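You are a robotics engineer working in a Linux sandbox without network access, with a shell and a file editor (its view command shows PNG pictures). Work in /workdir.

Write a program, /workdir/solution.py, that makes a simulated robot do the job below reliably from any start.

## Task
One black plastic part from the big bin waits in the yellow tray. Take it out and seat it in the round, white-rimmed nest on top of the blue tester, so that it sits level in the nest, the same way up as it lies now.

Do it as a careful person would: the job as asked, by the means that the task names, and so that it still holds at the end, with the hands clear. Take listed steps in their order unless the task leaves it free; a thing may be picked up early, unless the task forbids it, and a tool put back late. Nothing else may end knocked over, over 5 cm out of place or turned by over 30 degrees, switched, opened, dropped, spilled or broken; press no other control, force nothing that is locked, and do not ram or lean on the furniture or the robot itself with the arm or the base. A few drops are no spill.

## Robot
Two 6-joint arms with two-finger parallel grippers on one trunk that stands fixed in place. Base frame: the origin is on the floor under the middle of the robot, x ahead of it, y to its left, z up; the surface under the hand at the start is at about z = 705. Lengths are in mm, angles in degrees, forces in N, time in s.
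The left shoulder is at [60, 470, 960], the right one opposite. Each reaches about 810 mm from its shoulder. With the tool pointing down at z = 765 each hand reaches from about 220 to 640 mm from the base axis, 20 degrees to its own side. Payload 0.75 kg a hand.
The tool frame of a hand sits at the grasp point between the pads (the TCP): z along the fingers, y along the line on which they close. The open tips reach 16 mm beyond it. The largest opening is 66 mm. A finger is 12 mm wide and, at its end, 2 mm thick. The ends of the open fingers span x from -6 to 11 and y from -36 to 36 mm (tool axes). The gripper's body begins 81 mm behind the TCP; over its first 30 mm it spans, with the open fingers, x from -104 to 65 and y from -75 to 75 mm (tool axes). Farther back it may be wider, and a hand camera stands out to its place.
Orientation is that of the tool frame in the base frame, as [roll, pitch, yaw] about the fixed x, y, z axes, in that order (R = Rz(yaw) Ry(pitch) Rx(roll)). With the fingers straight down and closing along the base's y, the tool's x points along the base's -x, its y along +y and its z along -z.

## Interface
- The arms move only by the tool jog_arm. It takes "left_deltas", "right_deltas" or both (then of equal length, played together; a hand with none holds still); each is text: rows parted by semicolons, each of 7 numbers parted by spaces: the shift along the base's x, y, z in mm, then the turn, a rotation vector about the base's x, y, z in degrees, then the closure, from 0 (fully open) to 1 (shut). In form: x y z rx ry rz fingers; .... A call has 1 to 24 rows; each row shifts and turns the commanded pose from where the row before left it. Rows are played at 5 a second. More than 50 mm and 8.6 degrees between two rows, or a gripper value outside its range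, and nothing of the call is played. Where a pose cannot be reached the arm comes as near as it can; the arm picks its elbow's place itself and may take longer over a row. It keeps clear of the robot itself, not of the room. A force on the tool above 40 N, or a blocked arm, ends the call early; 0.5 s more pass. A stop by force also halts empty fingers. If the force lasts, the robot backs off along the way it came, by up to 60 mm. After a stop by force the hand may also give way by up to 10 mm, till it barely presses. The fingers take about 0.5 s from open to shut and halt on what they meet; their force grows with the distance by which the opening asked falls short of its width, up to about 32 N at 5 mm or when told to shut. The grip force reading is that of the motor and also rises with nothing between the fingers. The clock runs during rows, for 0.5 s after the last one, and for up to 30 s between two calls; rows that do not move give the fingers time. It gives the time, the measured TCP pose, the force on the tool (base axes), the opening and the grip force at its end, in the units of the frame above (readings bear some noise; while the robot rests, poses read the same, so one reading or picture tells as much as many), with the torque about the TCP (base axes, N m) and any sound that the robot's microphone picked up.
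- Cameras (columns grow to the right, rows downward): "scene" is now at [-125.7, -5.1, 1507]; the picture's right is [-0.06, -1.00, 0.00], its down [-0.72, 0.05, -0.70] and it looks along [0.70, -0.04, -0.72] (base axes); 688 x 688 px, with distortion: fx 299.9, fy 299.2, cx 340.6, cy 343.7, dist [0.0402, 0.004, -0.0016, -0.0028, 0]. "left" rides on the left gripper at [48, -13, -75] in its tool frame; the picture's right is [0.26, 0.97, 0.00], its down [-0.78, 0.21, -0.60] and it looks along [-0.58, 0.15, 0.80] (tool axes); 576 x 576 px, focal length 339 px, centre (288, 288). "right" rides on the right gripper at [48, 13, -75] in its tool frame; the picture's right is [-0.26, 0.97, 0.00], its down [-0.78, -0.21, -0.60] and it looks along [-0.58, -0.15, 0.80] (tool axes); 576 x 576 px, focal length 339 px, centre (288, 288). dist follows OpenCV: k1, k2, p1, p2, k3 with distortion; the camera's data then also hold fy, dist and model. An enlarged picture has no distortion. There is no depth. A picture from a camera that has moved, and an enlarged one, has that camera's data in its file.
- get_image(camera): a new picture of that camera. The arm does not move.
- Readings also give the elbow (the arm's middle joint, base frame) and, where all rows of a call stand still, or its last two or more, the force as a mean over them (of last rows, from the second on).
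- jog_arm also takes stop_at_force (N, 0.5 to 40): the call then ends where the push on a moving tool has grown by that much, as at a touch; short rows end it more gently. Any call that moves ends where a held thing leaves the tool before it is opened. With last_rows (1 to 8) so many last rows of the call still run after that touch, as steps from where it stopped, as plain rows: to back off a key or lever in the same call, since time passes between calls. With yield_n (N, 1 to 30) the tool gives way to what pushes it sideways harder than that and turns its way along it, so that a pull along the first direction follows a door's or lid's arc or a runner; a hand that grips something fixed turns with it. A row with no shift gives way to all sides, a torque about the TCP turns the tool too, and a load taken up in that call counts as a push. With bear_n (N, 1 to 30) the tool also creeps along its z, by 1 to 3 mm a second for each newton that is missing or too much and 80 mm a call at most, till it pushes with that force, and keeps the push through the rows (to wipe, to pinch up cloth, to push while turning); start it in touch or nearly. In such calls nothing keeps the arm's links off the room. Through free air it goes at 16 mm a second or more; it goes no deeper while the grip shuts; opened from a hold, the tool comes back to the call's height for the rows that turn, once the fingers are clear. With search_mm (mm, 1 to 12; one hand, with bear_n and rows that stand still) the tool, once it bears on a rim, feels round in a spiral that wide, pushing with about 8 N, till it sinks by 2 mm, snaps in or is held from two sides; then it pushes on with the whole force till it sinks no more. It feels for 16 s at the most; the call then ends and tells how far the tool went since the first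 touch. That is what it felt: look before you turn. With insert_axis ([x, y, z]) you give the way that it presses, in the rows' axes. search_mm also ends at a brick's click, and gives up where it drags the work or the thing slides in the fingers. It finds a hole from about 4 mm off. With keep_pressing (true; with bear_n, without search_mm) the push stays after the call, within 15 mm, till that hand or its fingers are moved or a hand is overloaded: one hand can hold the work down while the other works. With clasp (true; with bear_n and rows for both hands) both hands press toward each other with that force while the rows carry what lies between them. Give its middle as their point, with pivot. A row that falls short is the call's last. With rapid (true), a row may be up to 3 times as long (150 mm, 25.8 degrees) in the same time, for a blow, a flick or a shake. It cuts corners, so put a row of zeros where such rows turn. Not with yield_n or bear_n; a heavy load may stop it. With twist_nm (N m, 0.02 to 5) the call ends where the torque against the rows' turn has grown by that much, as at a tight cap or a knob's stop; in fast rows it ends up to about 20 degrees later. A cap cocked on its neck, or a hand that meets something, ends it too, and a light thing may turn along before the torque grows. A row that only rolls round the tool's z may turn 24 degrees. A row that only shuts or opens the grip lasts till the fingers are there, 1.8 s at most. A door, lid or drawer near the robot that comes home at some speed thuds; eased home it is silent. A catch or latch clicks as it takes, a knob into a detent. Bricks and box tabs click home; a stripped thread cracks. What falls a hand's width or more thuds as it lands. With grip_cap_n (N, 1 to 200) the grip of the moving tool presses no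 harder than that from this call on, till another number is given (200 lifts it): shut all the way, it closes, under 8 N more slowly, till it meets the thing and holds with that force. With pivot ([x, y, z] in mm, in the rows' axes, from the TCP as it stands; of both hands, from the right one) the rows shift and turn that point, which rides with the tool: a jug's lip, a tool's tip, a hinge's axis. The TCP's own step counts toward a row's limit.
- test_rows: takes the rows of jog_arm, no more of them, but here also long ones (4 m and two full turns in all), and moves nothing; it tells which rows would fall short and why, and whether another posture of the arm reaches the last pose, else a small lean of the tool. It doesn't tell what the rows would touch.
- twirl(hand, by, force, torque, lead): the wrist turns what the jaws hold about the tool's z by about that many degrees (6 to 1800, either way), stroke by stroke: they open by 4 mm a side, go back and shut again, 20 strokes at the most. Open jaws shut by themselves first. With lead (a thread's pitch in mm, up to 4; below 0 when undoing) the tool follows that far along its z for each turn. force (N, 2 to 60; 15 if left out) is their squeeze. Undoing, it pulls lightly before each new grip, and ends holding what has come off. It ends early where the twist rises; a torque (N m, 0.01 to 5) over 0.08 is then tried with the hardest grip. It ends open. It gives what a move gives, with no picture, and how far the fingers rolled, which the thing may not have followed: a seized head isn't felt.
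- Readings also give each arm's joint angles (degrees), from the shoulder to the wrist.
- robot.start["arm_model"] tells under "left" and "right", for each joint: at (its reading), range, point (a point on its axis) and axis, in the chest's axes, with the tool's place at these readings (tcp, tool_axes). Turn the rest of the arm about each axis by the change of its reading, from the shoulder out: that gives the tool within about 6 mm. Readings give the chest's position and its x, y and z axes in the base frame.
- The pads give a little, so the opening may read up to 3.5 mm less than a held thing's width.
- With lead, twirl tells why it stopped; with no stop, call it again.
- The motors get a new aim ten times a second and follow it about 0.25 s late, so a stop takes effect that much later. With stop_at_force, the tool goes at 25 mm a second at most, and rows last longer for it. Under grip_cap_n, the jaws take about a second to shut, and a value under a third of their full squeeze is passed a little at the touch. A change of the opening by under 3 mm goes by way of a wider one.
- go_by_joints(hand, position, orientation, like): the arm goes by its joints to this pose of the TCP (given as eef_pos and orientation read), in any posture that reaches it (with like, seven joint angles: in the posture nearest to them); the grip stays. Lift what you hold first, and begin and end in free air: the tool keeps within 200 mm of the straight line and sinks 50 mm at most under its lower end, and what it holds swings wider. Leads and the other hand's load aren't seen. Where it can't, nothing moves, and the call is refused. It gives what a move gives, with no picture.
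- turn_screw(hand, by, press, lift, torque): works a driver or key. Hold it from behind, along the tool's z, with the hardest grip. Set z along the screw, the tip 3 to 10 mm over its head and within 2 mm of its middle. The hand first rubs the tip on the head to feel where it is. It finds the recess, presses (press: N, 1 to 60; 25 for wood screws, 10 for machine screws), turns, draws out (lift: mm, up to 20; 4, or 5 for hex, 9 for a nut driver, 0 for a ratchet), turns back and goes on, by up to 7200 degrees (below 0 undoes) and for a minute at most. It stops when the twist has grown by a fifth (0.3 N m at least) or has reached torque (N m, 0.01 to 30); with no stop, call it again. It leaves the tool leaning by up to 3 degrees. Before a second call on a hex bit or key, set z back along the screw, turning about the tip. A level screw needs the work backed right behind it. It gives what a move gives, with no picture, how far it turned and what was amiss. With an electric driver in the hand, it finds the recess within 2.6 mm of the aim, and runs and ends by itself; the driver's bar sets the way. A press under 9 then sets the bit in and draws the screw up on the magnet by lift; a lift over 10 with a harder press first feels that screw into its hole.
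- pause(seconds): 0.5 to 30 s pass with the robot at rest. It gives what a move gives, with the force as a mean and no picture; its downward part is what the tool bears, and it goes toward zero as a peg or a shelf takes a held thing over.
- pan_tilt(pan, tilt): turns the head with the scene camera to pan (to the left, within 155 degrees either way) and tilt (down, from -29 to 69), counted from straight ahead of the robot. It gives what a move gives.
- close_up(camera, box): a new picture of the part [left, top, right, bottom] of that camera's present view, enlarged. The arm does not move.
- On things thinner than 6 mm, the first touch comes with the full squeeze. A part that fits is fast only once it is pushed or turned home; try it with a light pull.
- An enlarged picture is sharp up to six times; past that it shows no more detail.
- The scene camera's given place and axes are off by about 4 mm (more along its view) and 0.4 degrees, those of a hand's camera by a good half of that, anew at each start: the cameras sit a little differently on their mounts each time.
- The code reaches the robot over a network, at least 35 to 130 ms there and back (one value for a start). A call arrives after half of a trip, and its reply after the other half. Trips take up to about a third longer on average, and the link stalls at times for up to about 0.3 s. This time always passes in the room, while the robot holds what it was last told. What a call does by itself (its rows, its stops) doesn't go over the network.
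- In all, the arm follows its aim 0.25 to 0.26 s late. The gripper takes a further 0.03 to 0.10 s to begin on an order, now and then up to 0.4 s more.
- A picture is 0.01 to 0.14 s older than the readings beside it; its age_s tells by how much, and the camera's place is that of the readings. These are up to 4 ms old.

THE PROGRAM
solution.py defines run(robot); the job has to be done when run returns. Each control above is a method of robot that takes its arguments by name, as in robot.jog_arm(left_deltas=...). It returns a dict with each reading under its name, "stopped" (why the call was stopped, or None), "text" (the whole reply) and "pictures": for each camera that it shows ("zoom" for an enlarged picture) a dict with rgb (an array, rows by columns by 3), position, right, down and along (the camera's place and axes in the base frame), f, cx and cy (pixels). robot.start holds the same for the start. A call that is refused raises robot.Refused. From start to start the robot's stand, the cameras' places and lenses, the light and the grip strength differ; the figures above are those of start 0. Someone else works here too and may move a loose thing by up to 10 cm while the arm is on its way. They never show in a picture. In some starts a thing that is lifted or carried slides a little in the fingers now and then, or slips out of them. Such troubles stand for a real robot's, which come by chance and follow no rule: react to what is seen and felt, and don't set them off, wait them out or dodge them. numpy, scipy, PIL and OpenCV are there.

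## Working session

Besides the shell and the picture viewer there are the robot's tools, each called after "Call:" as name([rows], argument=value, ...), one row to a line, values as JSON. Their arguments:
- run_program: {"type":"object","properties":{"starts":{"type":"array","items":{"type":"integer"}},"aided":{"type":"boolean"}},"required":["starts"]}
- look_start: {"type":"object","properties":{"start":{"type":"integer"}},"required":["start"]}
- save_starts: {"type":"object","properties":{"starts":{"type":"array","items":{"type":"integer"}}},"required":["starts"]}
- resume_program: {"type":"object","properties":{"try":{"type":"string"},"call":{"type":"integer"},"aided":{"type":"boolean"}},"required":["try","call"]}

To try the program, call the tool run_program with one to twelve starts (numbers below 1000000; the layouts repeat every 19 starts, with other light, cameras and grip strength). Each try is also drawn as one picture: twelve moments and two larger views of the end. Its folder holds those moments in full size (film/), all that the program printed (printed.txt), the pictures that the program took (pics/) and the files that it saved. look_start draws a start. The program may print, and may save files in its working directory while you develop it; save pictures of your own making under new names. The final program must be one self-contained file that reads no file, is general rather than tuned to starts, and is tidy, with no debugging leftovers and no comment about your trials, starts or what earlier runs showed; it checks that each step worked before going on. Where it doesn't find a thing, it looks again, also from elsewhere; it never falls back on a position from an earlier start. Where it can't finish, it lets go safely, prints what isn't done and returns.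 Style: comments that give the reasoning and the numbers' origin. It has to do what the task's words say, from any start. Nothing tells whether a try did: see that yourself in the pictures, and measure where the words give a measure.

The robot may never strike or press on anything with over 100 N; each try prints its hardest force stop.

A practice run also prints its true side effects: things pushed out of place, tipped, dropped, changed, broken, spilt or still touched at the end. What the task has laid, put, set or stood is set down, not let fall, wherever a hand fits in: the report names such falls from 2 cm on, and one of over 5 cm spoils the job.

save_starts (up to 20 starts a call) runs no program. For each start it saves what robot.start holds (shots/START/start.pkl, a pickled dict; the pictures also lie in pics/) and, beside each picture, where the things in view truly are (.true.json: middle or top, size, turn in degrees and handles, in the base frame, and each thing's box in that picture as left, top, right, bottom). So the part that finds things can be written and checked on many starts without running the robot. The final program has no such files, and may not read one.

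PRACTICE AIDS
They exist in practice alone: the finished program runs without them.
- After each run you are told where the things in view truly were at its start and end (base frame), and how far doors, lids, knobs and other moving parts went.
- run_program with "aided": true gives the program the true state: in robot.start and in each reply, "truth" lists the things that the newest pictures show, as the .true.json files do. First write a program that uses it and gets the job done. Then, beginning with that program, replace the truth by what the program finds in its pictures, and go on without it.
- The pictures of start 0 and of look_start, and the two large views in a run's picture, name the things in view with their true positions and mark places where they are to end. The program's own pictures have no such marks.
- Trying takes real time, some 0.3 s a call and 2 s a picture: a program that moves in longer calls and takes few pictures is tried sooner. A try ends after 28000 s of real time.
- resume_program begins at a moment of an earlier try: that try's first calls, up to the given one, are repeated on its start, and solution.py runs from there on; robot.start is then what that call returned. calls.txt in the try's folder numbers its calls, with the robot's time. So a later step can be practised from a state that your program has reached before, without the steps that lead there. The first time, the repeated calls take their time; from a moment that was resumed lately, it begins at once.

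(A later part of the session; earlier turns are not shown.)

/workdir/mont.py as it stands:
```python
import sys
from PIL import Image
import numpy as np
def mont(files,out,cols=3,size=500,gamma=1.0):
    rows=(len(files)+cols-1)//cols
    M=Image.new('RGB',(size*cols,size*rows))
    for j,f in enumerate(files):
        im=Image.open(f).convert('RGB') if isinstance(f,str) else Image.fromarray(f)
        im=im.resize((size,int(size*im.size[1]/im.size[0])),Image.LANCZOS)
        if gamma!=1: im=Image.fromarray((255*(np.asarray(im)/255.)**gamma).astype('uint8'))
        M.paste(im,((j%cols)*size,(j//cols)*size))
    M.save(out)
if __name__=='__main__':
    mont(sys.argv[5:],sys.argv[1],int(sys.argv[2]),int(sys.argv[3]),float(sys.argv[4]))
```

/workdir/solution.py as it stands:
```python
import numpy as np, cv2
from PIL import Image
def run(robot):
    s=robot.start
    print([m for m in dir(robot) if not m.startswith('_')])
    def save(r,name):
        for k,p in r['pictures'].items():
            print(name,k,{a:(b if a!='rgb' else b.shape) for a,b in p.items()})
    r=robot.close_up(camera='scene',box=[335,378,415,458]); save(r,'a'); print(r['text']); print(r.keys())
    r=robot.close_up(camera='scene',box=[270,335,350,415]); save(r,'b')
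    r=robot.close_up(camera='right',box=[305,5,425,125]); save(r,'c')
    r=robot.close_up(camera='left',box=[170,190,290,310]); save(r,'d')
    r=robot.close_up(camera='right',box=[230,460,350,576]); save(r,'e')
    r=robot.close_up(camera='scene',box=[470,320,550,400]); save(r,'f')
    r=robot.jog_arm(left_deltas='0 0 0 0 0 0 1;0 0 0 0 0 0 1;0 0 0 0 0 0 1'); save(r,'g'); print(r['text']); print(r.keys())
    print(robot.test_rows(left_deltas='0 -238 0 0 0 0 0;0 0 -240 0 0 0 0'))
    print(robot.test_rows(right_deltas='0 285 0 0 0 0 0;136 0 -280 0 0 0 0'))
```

View /workdir/pics/m.png

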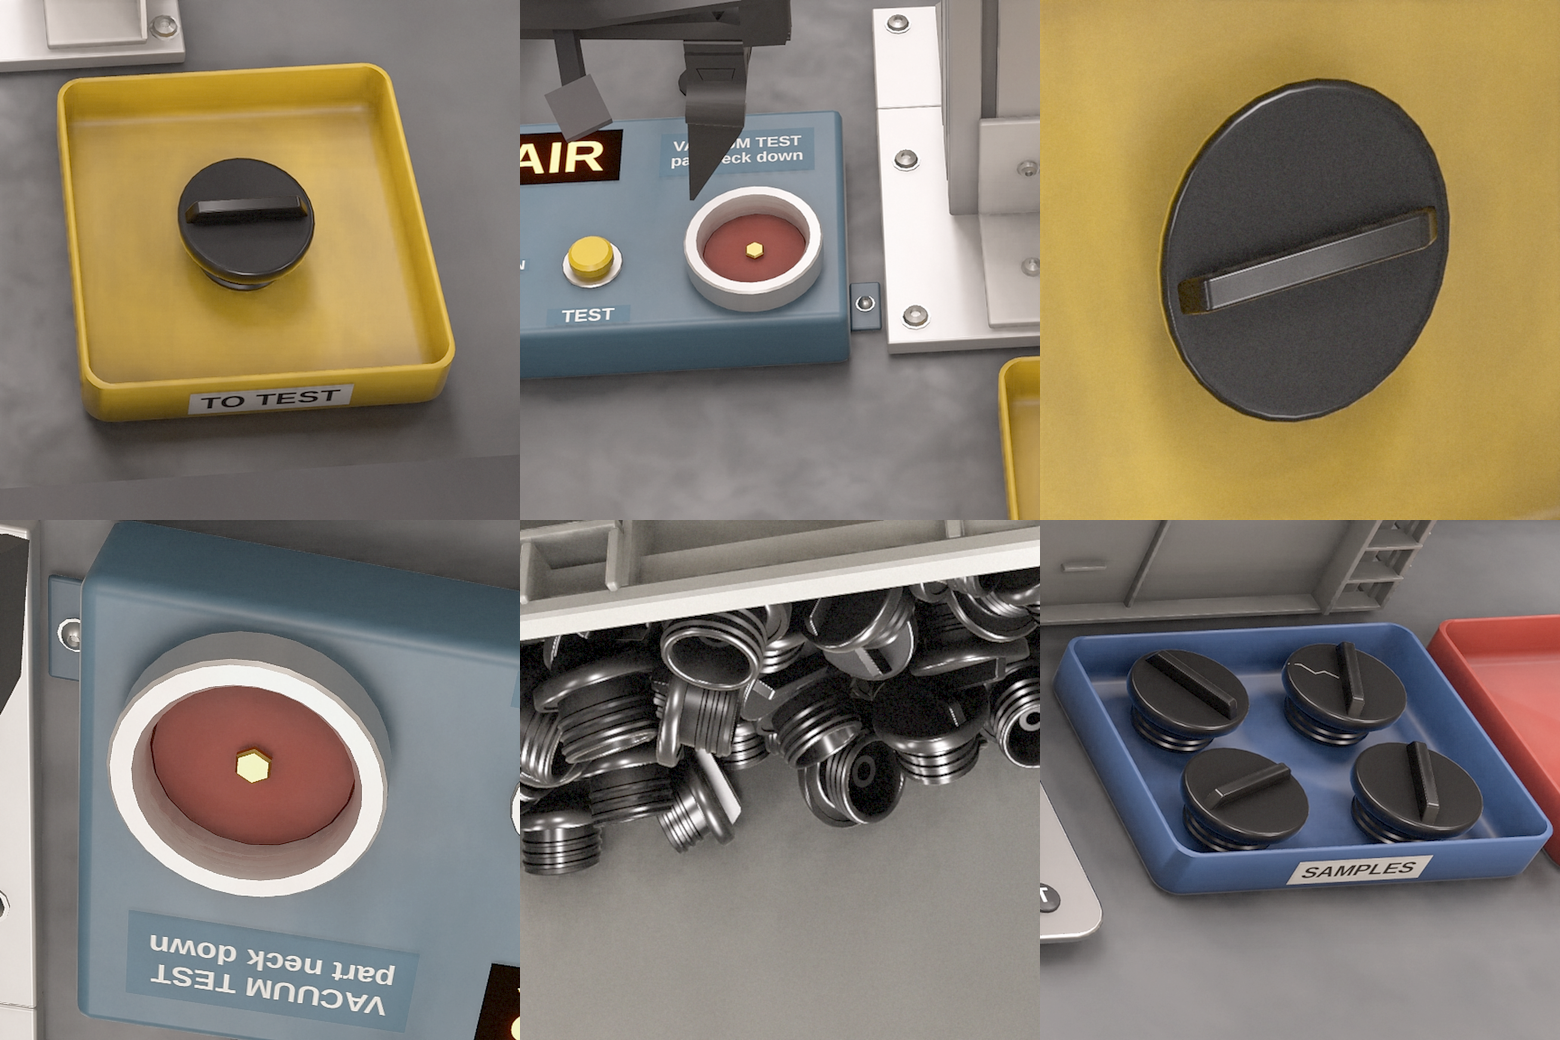

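View /workdir/runs/002_start0/film.png

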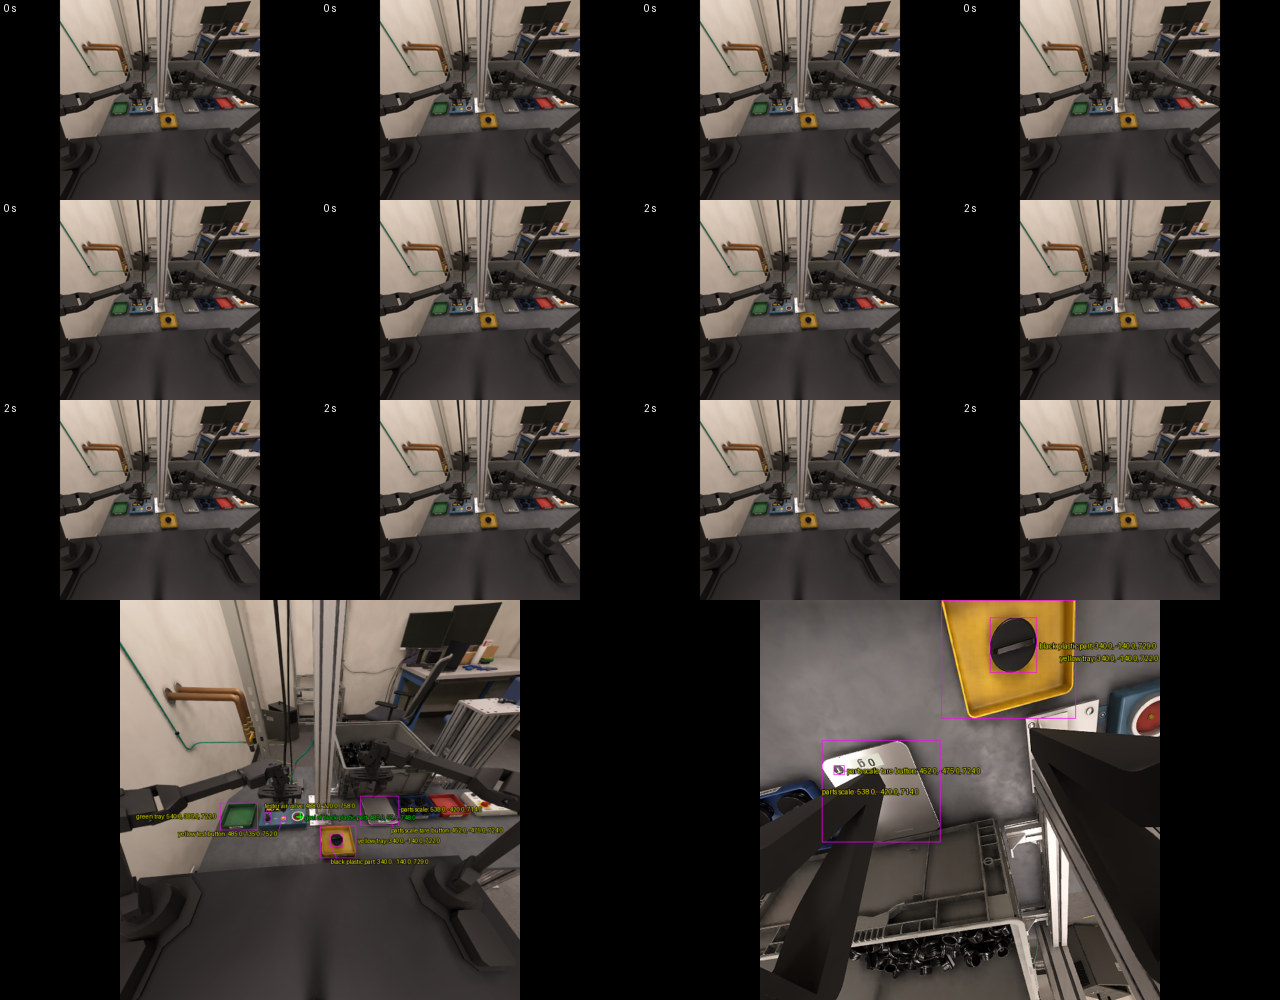

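```bash
cd /workdir; cat > geo.py <<'EOF'
import numpy as np, json, cv2, pickle
from PIL import Image
def load(path):
    c=json.load(open(path.replace('.png','.json')))
    c={k:(np.array(v) if isinstance(v,list) else v) for k,v in c.items()}
    c['rgb']=np.asarray(Image.open(path).convert('RGB'))
    return c
def Rm(c): return np.array([c['right'],c['down'],c['along']]).T
def K(c): return np.array([[c['f'],0,c['cx']],[0,c.get('fy',c['f']),c['cy']],[0,0,1.]])
def ray(c,uv):
    uv=np.array(uv,float).reshape(-1,1,2)
    n=cv2.undistortPoints(uv,K(c),np.array(c.get('dist',np.zeros(5)),float)).reshape(-1,2)
    return np.c_[n,np.ones(len(n))]@Rm(c).T
def hit(c,uv,z):
    d=ray(c,uv); return c['position']+d*((z-c['position'][2])/d[:,2])[:,None]
def proj(c,P):
    Q=(np.array(P,float).reshape(-1,3)-c['position'])@Rm(c)
    return cv2.projectPoints(Q,np.zeros(3),np.zeros(3),K(c),np.array(c.get('dist',np.zeros(5)),float))[0].reshape(-1,2)
EOF
python3 -c "
from geo import *
np.set_printoptions(precision=1,suppress=True)
c=load('runs/002_start0/pics/002_zoom.png'); k=688/520
def P(x,y): return [(x-520)*k,y*k]
print('nest outer',hit(c,[P(686,238),P(823,232),P(757,186),P(755,291)],748))
print('nest inner',hit(c,[P(697,238),P(812,232),P(757,194),P(755,282)],748))
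print('plate',hit(c,[P(889,343),P(873,10)],715))
print('post',hit(c,[P(950,213)],715))
print('bracket',hit(c,[P(990,322)],720))
print('tester',hit(c,[P(846,318),P(838,113)],733), hit(c,[P(846,360)],705))
c=load('runs/002_start0/pics/001_zoom.png')
def P(x,y): return [x*k,y*k]
print('flange',hit(c,[P(178,216),P(314,216),P(243,158),P(247,276)],739))
print('rib',hit(c,[P(199,201),P(296,197),P(199,209),P(296,204)],749))
print('tray',hit(c,[P(58,85),P(385,66),P(453,355),P(82,385)],740))
c=load('runs/002_start0/pics/000_scene.png')
print(hit(c,[[338,358],[362,358],[362,385],[324,385]],715))
for z in (850,880,900): print('plate edge',hit(c,[[340,452],[150,470],[520,445]],z))
"

```

```text
nest outer [[494.4 101.2 748. ]
 [493.9  32.9 748. ]
 [526.2  66.4 748. ]
 [459.1  66.3 748. ]]
nest inner [[494.   95.7 748. ]
 [494.2  38.4 748. ]
 [520.8  66.3 748. ]
 [464.6  66.4 748. ]]
plate [[447.9   2.5 715. ]
 [684.7   4.2 715. ]]
post [[529.4 -32.3 715. ]]
bracket [[453.9 -48.2 720. ]]
tester [[451.2  22.9 733. ]
 [588.1  24.9 733. ]] [[446.2  24.3 705. ]]
flange [[ 340.4  -98.8  739. ]
 [ 336.5 -160.   739. ]
 [ 368.9 -132.2  739. ]
 [ 308.4 -125.6  739. ]]
rib [[ 341.3 -107.8  749. ]
 [ 340.6 -151.5  749. ]
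 [ 337.2 -107.3  749. ]
 [ 337.  -150.9  749. ]]
tray [[ 414.3  -49.8  740. ]
 [ 415.4 -207.1  740. ]
 [ 264.9 -207.8  740. ]
 [ 261.3  -49.   740. ]]
[[ 573.4  -40.5  715. ]
 [ 568.  -124.9  715. ]
 [ 451.5 -111.6  715. ]
 [ 459.4   11.5  715. ]]
plate edge [[ 171.4  -23.   850. ]
 [ 162.1  381.7  850. ]
 [ 164.2 -433.   850. ]]
plate edge [[ 157.8  -22.1  880. ]
 [ 149.   364.1  880. ]
 [ 150.9 -413.4  880. ]]
plate edge [[ 148.8  -21.6  900. ]
 [ 140.2  352.3  900. ]
 [ 142.1 -400.4  900. ]]
```

```bash
cd /workdir; python3 mont.py pics/m.png 3 520 0.6 shots/{1,3,9}/pics/000_left.png shots/{1,3,9}/pics/000_right.png
```

```text
(no output)
```

View /workdir/pics/m.png

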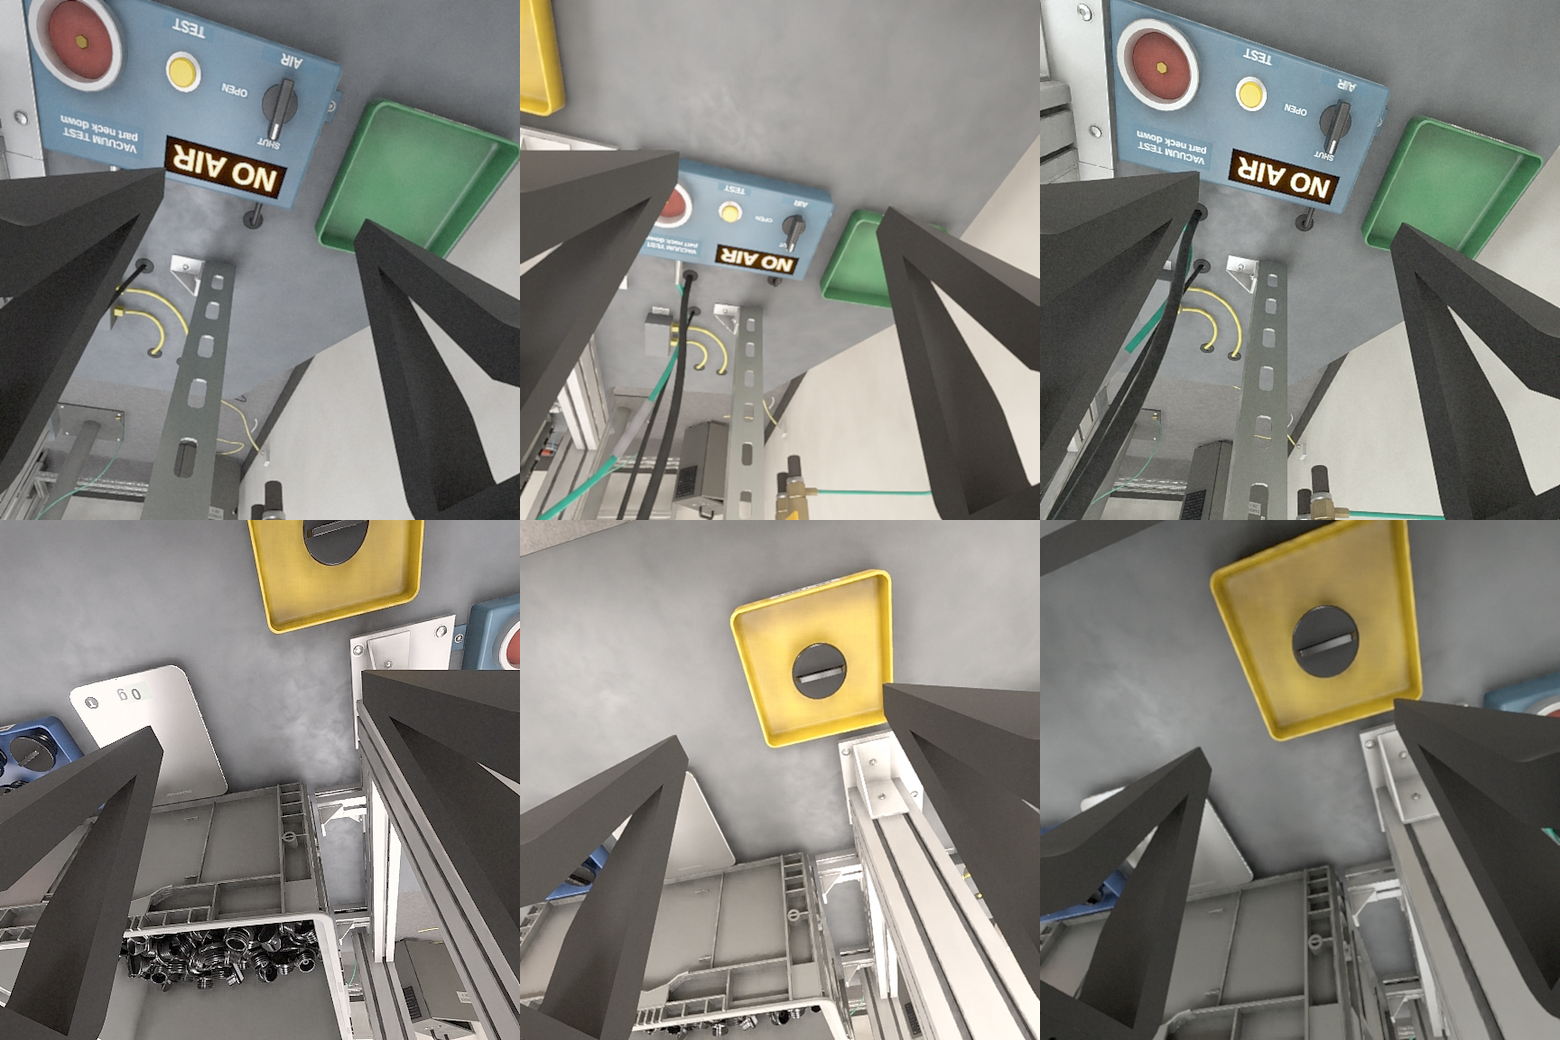

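```bash
cd /workdir; cat > lib0.py <<'EOF'
import numpy as np, cv2, pickle
from scipy.spatial.transform import Rotation as Rot
np.set_printoptions(precision=1,suppress=True,linewidth=200)
def pose(r,h): return np.array(r[h+'_eef_pos']), Rot.from_euler('xyz',r[h+'_orientation'],degrees=True).as_matrix()
def tool(head,lean,roll=0):
    # head: direction in which the fingers lean (deg from +x)
    R0=np.diag([-1.,1,-1])
    return Rot.from_euler('z',head,degrees=True).as_matrix()@Rot.from_euler('y',-lean,degrees=True).as_matrix()@R0@Rot.from_euler('z',roll,degrees=True).as_matrix()
class Arm:
    def __init__(s,robot,h):
        s.r=robot;s.h=h;s.p,s.R=pose(robot.start,h);s.g=0;s.last=robot.start
    def go(s,p,R=None,g=None,step=35,hold=1,**kw):
        p=np.array(p,float);R=s.R if R is None else R;g=s.g if g is None else g
        rv=Rot.from_matrix(R@s.R.T).as_rotvec(degrees=True);d=p-s.p
        n=int(max(1,np.ceil(np.linalg.norm(d)/step),np.ceil(np.linalg.norm(rv)/7)))
        rows=[[*(d/n),*(rv/n),g]]*n+[[0]*6+[g]]*hold
        for i in range(0,len(rows),24):
            r=s.r.jog_arm(**{s.h+'_deltas':';'.join(' '.join('%.3f'%x for x in w) for w in rows[i:i+24])},**kw)
        s.p,s.R,s.g,s.last=p,R,g,r
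        q,Q=pose(r,s.h)
        print(s.h,'t',r['time_s'],'cmd',p,'err',q-p,'rot',Rot.from_matrix(Q@R.T).as_rotvec(degrees=True),'F',r[s.h+'_force'],'gap',r[s.h+'_finger_gap'],r[s.h+'_grasp_force'],'J',r[s.h+'_joint angles'],r['stopped'],list(r['pictures']))
        return r
def proj(c,P):
    Q=(np.array(P,float).reshape(-1,3)-c['position'])@np.array([c['right'],c['down'],c['along']]).T
    K=np.array([[c['f'],0,c['cx']],[0,c.get('fy',c['f']),c['cy']],[0,0,1.]])
    return cv2.projectPoints(Q,np.zeros(3),np.zeros(3),K,np.array(c.get('dist',np.zeros(5)),float))[0].reshape(-1,2)
def zoom(robot,cam,P,half):
    c=robot.get_image(camera=cam)['pictures'][cam]
    u=proj(c,P)[0];n=c['rgb'].shape[0]
    u=np.clip(u,half,n-half)
    return robot.close_up(camera=cam,box=[int(u[0]-half),int(u[1]-half),int(u[0]+half),int(u[1]+half)])
EOF
cat lib0.py > solution.py; cat >> solution.py <<'EOF'
def run(robot):
    T={t['name']:t for t in robot.start['truth']}
    P=np.array(T['black plastic part']['centre']);N=np.array(T['tester nest']['top'])
    L=Arm(robot,'left');R=Arm(robot,'right')
    R.go([300,-400,1000],tool(60,0))
    R.go([300,-380,860],tool(80,25))
    L.go([300,60,950],tool(-90,30))
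    robot.get_image(camera='left')
    L.go(P+[0,40,130],g=0.5)
    robot.get_image(camera='left');zoom(robot,'right',P+[0,40,130],150);zoom(robot,'scene',P+[0,40,130],80)
    L.go(P+[0,15,70])
    robot.get_image(camera='left');zoom(robot,'right',P+[0,15,40],70);zoom(robot,'scene',P+[0,15,40],50)
    L.go(P+[0,80,150],tool(-60,30))
    L.go(N+[-30,30,100],tool(-45,30))
    robot.get_image(camera='left');zoom(robot,'scene',N+[0,0,60],80)
    r=L.go(N+[0,0,60],tool(-45,30))
    robot.get_image(camera='left');zoom(robot,'scene',N+[0,0,60],80);zoom(robot,'right',N+[0,0,60],100)
    print(r['text'])
EOF
```

```text
(no output)
```

Call:
run_program(starts=[0], aided=true)

```text
start 0: the program ran to its end; ended at 18 s after 27 calls; force stops 0; side effects: none; picture: runs/003_start0/film.png
truly, at the start (base frame, mm): black plastic part middle [340.0, -140.0, 729.0], turned -90.0 degrees; tester nest top [485.0, 55.0, 748.0], turned -90.0 degrees; yellow test button middle [485.0, 135.0, 752.0], slid to -0.0 (shut 0.0, open 4.0); tester air valve middle [488.0, 220.0, 758.0], turned to 0.0 degrees (shut 0.0, open 90.0); yellow tray middle [340.0, -140.0, 722.0], turned -90.0 degrees; parts scale tare button middle [452.0, -475.0, 724.0], slid to -0.0 (shut 0.0, open 2.0); parts scale middle [538.0, -420.0, 714.0], turned -90.0 degrees; green tray middle [540.0, 385.0, 722.0], turned -90.0 degrees
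truly, at the end (base frame, mm): black plastic part middle [340.0, -140.0, 729.0], turned -90.0 degrees; tester nest top [485.0, 55.0, 748.0], turned -90.0 degrees; yellow test button middle [485.0, 135.0, 752.0], slid to -0.0 (shut 0.0, open 4.0); tester air valve middle [488.0, 220.0, 758.0], turned to 0.0 degrees (shut 0.0, open 90.0); yellow tray middle [340.0, -140.0, 722.0], turned -90.0 degrees; parts scale middle [538.0, -420.0, 714.0], turned -90.0 degrees; green tray middle [540.0, 385.0, 722.0], turned -90.0 degrees; black plastic part middle [576.0, -600.0, 729.0], turned 30.0 degrees; yellow patch lead middle [833.0, 153.0, 709.0]; blue tray middle [540.0, -645.0, 722.0], turned -90.0 degrees; yellow patch lead middle [856.0, 123.0, 709.0]; cracked plastic part middle [575.0, -688.0, 729.0], turned -20.0 degrees
truly, parts that move: yellow test button slides from 0 (shut) to 4 (open) mm: -0 at the start, -0 to -0 on the way, -0 at the end; tester air valve turns from 0 (shut) to 90 (open) degrees: 0 at the start, 0 to 0 on the way, 0 at the end; parts scale tare button slides from 0 (shut) to 2 (open) mm: -0 at the start, -0 to -0 on the way, -0 at the end
right t 2.6 cmd [ 300. -400. 1000.] err [1.8 0.6 0.9] rot [ 0.4  1.4 -0.3] F [11.9, 4.8, 5.1] gap 66.1 0.0 J [15.6, -18.2, 0.0, 120.3, 0.8, 79.1, -44.3] None []
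right t 4.4 cmd [ 300. -380.  860.] err [0.4 1.  8.2] rot [0.6 0.3 0.3] F [2.2, 0.6, 8.3] gap 66.1 0.0 J [1.6, -7.5, 0.0, 143.8, 36.6, 45.1, -105.3] None []
left t 8.0 cmd [300.  60. 950.] err [-0.7 -0.5 -4. ] rot [ 0.8  2.  -0.7] F [6.8, -9.7, 0.3] gap 66.1 0.1 J [51.8, 12.6, 0.0, 101.0, 26.7, 47.3, -53.4] None []
left t 10.1 cmd [ 340. -100.  859.] err [-1.9  3.1  0.3] rot [ 0.2  1.6 -0.7] F [-12.6, 20.6, 0.0] gap 32.9 0.0 J [58.7, 47.1, 0.0, 59.9, 21.8, 49.9, -42.4] None []
left t 11.7 cmd [ 340. -125.  799.] err [-1.5  4.3 -1.5] rot [ 0.6  1.7 -0.9] F [-11.7, 23.0, 5.2] gap 32.9 0.0 J [59.9, 57.8, 0.0, 51.3, 21.7, 48.0, -41.9] None []
left t 13.9 cmd [340. -60. 879.] err [  0.5   3.8 -19. ] rot [ 1.2  1.8 -0.3] F [10.4, -18.7, -5.6] gap 32.9 0.0 J [61.9, 37.5, 0.0, 77.2, 0.2, 37.3, 1.7] None []
left t 15.9 cmd [455.  85. 848.] err [ -1.3   2.8 -17.3] rot [ 0.9  2.  -0.6] F [12.5, -14.1, -4.9] gap 32.9 0.0 J [43.5, 32.4, 0.0, 93.1, 3.8, 26.7, -4.9] None []
left t 17.4 cmd [485.  55. 808.] err [-0.2  3.2  0.9] rot [-0.4  0.7 -0.6] F [-13.2, 12.1, 2.8] gap 32.9 0.1 J [43.5, 41.1, 0.0, 82.3, 3.7, 27.0, -4.8] None []
time_s: 17.4
left_eef_pos: [484.8, 58.2, 808.9]
left_orientation: [-179.1, 29.8, 134.8]
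left_force: [-13.2, 12.1, 2.8]
left_torque: [-0.28, -0.24, 0.08]
left_finger_gap: 32.9
left_grasp_force: 0.1
left_joint angles: [43.5, 41.1, 0.0, 82.3, 3.7, 27.0, -4.8]
left_elbow: [235.0, 303.1, 1147.0]
right_eef_pos: [298.6, -379.6, 866.4]
right_orientation: [179.2, 25.4, -100.2]
right_force: [-1.9, 0.7, 3.9]
right_torque: [0.03, 0.15, 0.11]
right_finger_gap: 66.1
right_grasp_force: 0.0
right_joint angles: [1.5, -7.4, 0.0, 144.1, 36.6, 45.0, -105.3]
right_elbow: [81.2, -469.1, 1265.0]
left joints allow a turn about the tool's z of: [170.0, -180.0]
chest position: [0.1, 0.0, 960.0]
chest axes: [[1.0, 0.0, 0.0], [0.0, 1.0, 0.0], [0.0, 0.0, 1.0]]
head pan, tilt: [-3.6, 45.8]
```

```bash
cd /workdir; ls runs/003_start0/pics/*.png; D=runs/003_start0/pics; python3 mont.py pics/m.png 4 450 0.6 $(ls $D/*_left.png $D/*_zoom.png | sort | tail -n +2)
```

```text
runs/003_start0/pics/000_left.png
runs/003_start0/pics/000_right.png
runs/003_start0/pics/000_scene.png
runs/003_start0/pics/005_left.png
runs/003_start0/pics/007_left.png
runs/003_start0/pics/008_right.png
runs/003_start0/pics/009_zoom.png
runs/003_start0/pics/010_scene.png
runs/003_start0/pics/011_zoom.png
runs/003_start0/pics/013_left.png
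runs/003_start0/pics/014_right.png
runs/003_start0/pics/015_zoom.png
runs/003_start0/pics/016_scene.png
runs/003_start0/pics/017_zoom.png
runs/003_start0/pics/020_left.png
runs/003_start0/pics/021_scene.png
runs/003_start0/pics/022_zoom.png
runs/003_start0/pics/024_left.png
runs/003_start0/pics/025_scene.png
runs/003_start0/pics/026_zoom.png
runs/003_start0/pics/027_right.png
runs/003_start0/pics/028_zoom.png
```

View /workdir/pics/m.png

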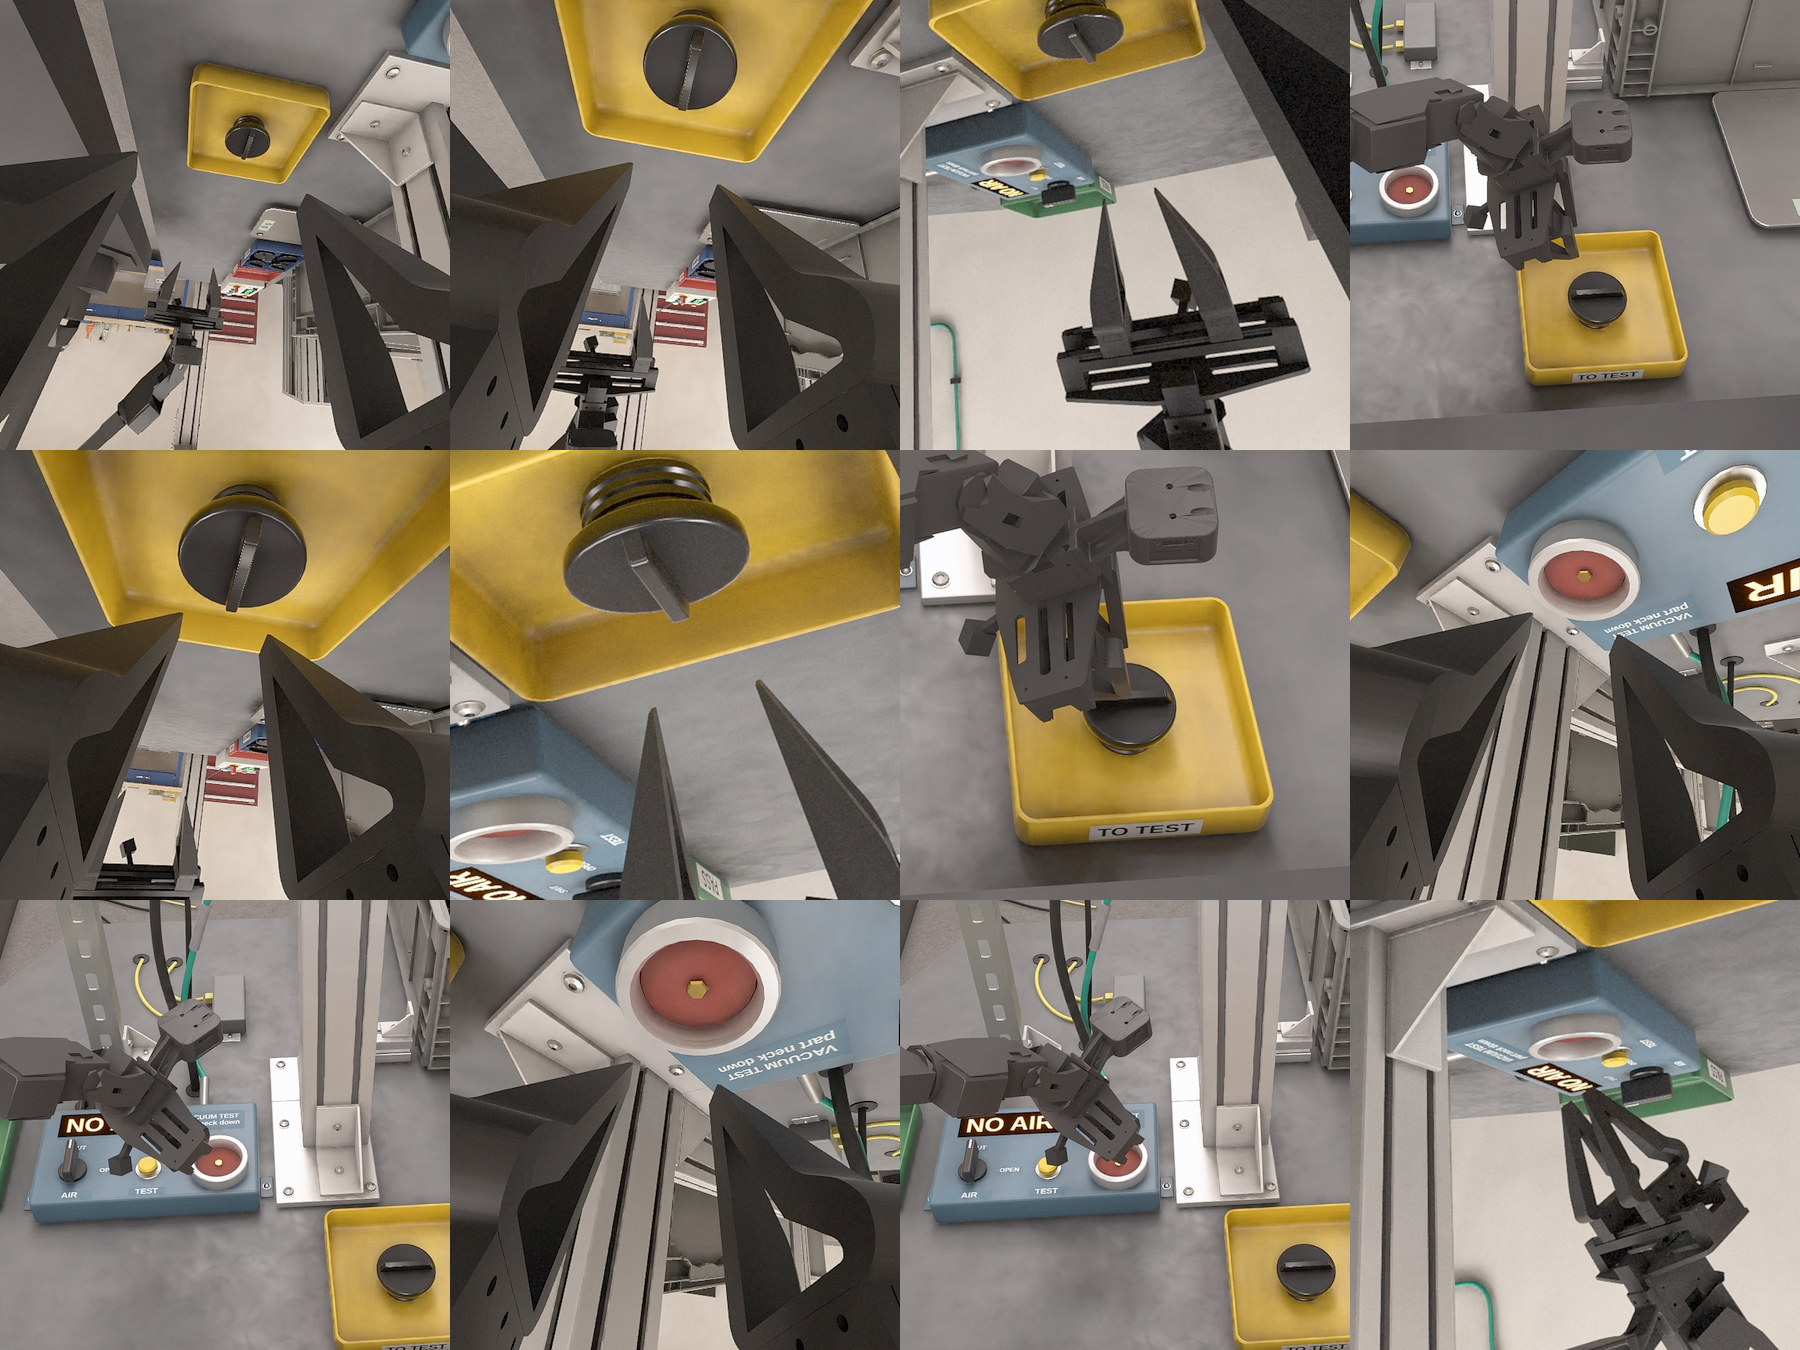

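```bash
cd /workdir; D=runs/003_start0/pics; python3 mont.py pics/m.png 2 864 0.6 $D/015_zoom.png $D/013_left.png $D/024_left.png $D/028_zoom.png
```

```text
(no output)
```

View /workdir/pics/m.png

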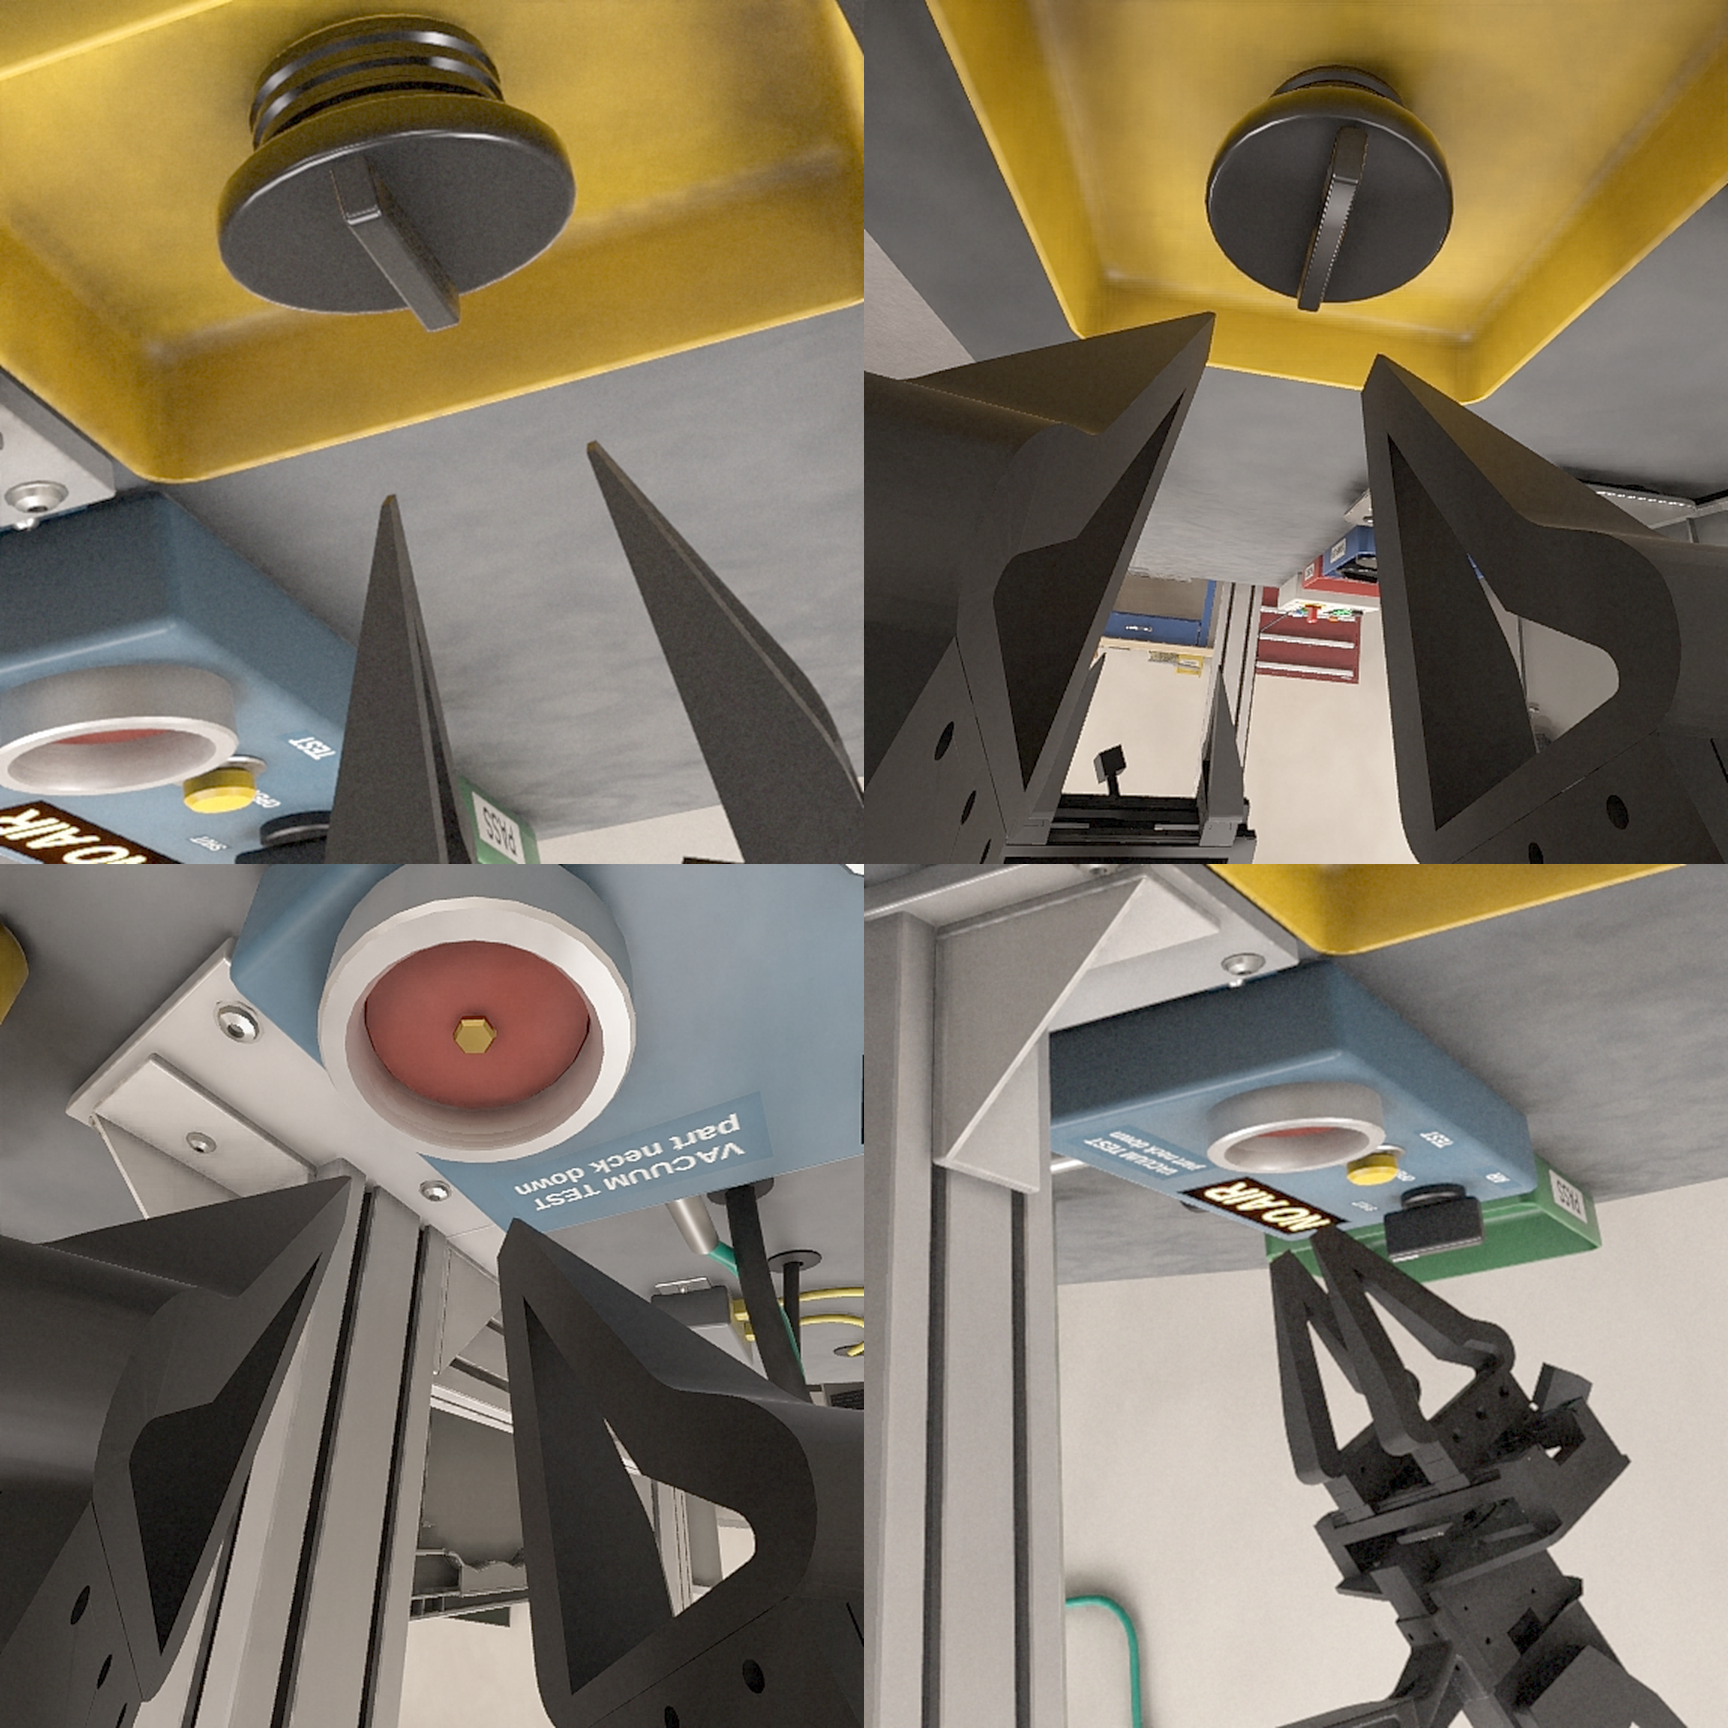

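```bash
cd /workdir; cat > fitshape.py <<'EOF'
from geo import *
from scipy.optimize import least_squares
from scipy.spatial.transform import Rotation as Rot
from scipy.spatial import ConvexHull
np.set_printoptions(precision=2,suppress=True,linewidth=200)
views=[('runs/002_start0/pics/001_zoom.png',(325,290)),('runs/002_start0/pics/003_zoom.png',(290,200)),('runs/003_start0/pics/015_zoom.png',(220,160)),('runs/003_start0/pics/013_left.png',(280,140)),('runs/003_start0/pics/007_left.png',(290,80)),('runs/003_start0/pics/011_zoom.png',(378,470))]
data=[]
for f,seed in views:
    c=load(f);im=c['rgb'].astype(np.float32)
    S=4
    v=cv2.resize(cv2.GaussianBlur(im[...,0]+im[...,1]-im[...,2],(0,0),0.7),None,fx=S,fy=S,interpolation=cv2.INTER_CUBIC)
    y=np.median(v[(v>120)&(cv2.resize(im[...,2],None,fx=S,fy=S)<40)])
    m=(v<0.45*y).astype('uint8')
    m=cv2.morphologyEx(m,cv2.MORPH_CLOSE,np.ones((9,9),'uint8'))
    n,l=cv2.connectedComponents(m);m=(l==l[seed[1]*S,seed[0]*S]).astype('uint8')
    ct=max(cv2.findContours(m,cv2.RETR_EXTERNAL,cv2.CHAIN_APPROX_NONE)[0],key=len)[:,0]
    ct=(ct[::max(1,len(ct)//250)]+0.5)/S
    data.append((c,ct))
A=np.linspace(0,2*np.pi,90,endpoint=False)
def circ(r,z): return np.c_[r*np.cos(A),r*np.sin(A),np.full(len(A),z)]
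def parts(s):
    zt,rt,zm,zb,rb,rn,zn,r0,lt,wt=s
    fl=np.r_[circ(rt,zt),circ(30,zt-zm),circ(30,zb+1.5),circ(rb,zb)]
    nk=np.r_[circ(rn,zn),circ(rn,zb),circ(r0,0)]
    rib=np.array([[a*w,b*l,z] for a in(-1,1) for b in(-1,1) for w,l,z in((wt,lt,40),(4,26,zt))])
    return fl,nk,rib
def sd(poly,pts):
    e=ConvexHull(poly).equations
    return (pts@e[:,:2].T+e[:,2]).max(1)
def place(c,x,P):
    R=Rot.from_rotvec(x[3:6],degrees=True).as_matrix()
    return proj(c,(P-[0,0,30])@R.T+[340,-140,739]+x[:3])
def res(x):
    out=[]
    for i,(c,ct) in enumerate(data):
        xi=x[10+6*i:16+6*i]
        d=np.min([sd(place(c,xi,P),ct) for P in parts(x[:10])],0)
        k=np.linalg.norm(c['position']-[340,-140,739])/c['f']
        out+= [d*k/0.2, xi[3:]/([0.4,.4,.4] if c['position'][2]>1400 else [4,4,4])*3, xi[:3]/20]
    return np.concatenate(out)
x0=np.r_[30,28.5,1.5,23,28.5,22,2,20,22,3,np.zeros(6*len(data))]
for i,(c,ct) in enumerate(data):
    x0[10+6*i:12+6*i]=hit(c,ct.mean(0),735)[0,:2]-[340,-140]
r=least_squares(res,x0,loss='soft_l1')
print('zt,rt,zm,zb,rb,rn,zn,r0,lt,wt',r.x[:10]);print(r.x[10:].reshape(-1,6))
ims=[]
for i,(c,ct) in enumerate(data):
    lo=ct.min(0)-10;k=580/(ct.max(0)+10-lo).max()
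    im=cv2.warpAffine(c['rgb'],np.array([[k,0,(0.5-lo[0])*k],[0,k,(0.5-lo[1])*k]]),(600,600),flags=cv2.INTER_CUBIC)
    im=(255*(im/255.)**0.6).astype('uint8')
    for P in parts(r.x[:10]):
        u=(place(c,r.x[10+6*i:16+6*i],P)-lo)*k
        cv2.polylines(im,[cv2.convexHull((u*16).astype('int32'))],True,(0,255,255),1,cv2.LINE_AA,4)
    for p in u: cv2.circle(im,tuple(p.astype(int)),2,(255,0,255),-1)
    for p in (ct-lo)*k: cv2.circle(im,tuple(p.astype(int)),1,(255,0,0),-1)
    ims.append(im)
import mont; mont.mont(ims,'pics/m.png',3,600)
EOF
time python3 fitshape.py
```

```text
zt,rt,zm,zb,rb,rn,zn,r0,lt,wt [22.38 28.02 -8.62 26.87 29.69 21.63  5.62 20.25 23.05  2.56]
[[ -9.34  12.65  11.58   0.17  -0.73  -0.01]
 [ -0.72 -17.1    5.29  -3.2    0.74  -0.18]
 [ -4.89  -1.63  -2.91  -0.79   1.15   0.31]
 [ -0.58   5.49  -1.35   1.24   3.01   3.55]
 [ -3.85   6.95  -0.2    1.88   2.74   2.93]
 [ -7.44  12.11   8.07   0.47  -0.79   0.  ]]
real	0m11.002s
user	0m14.869s
sys	0m0.307s
```

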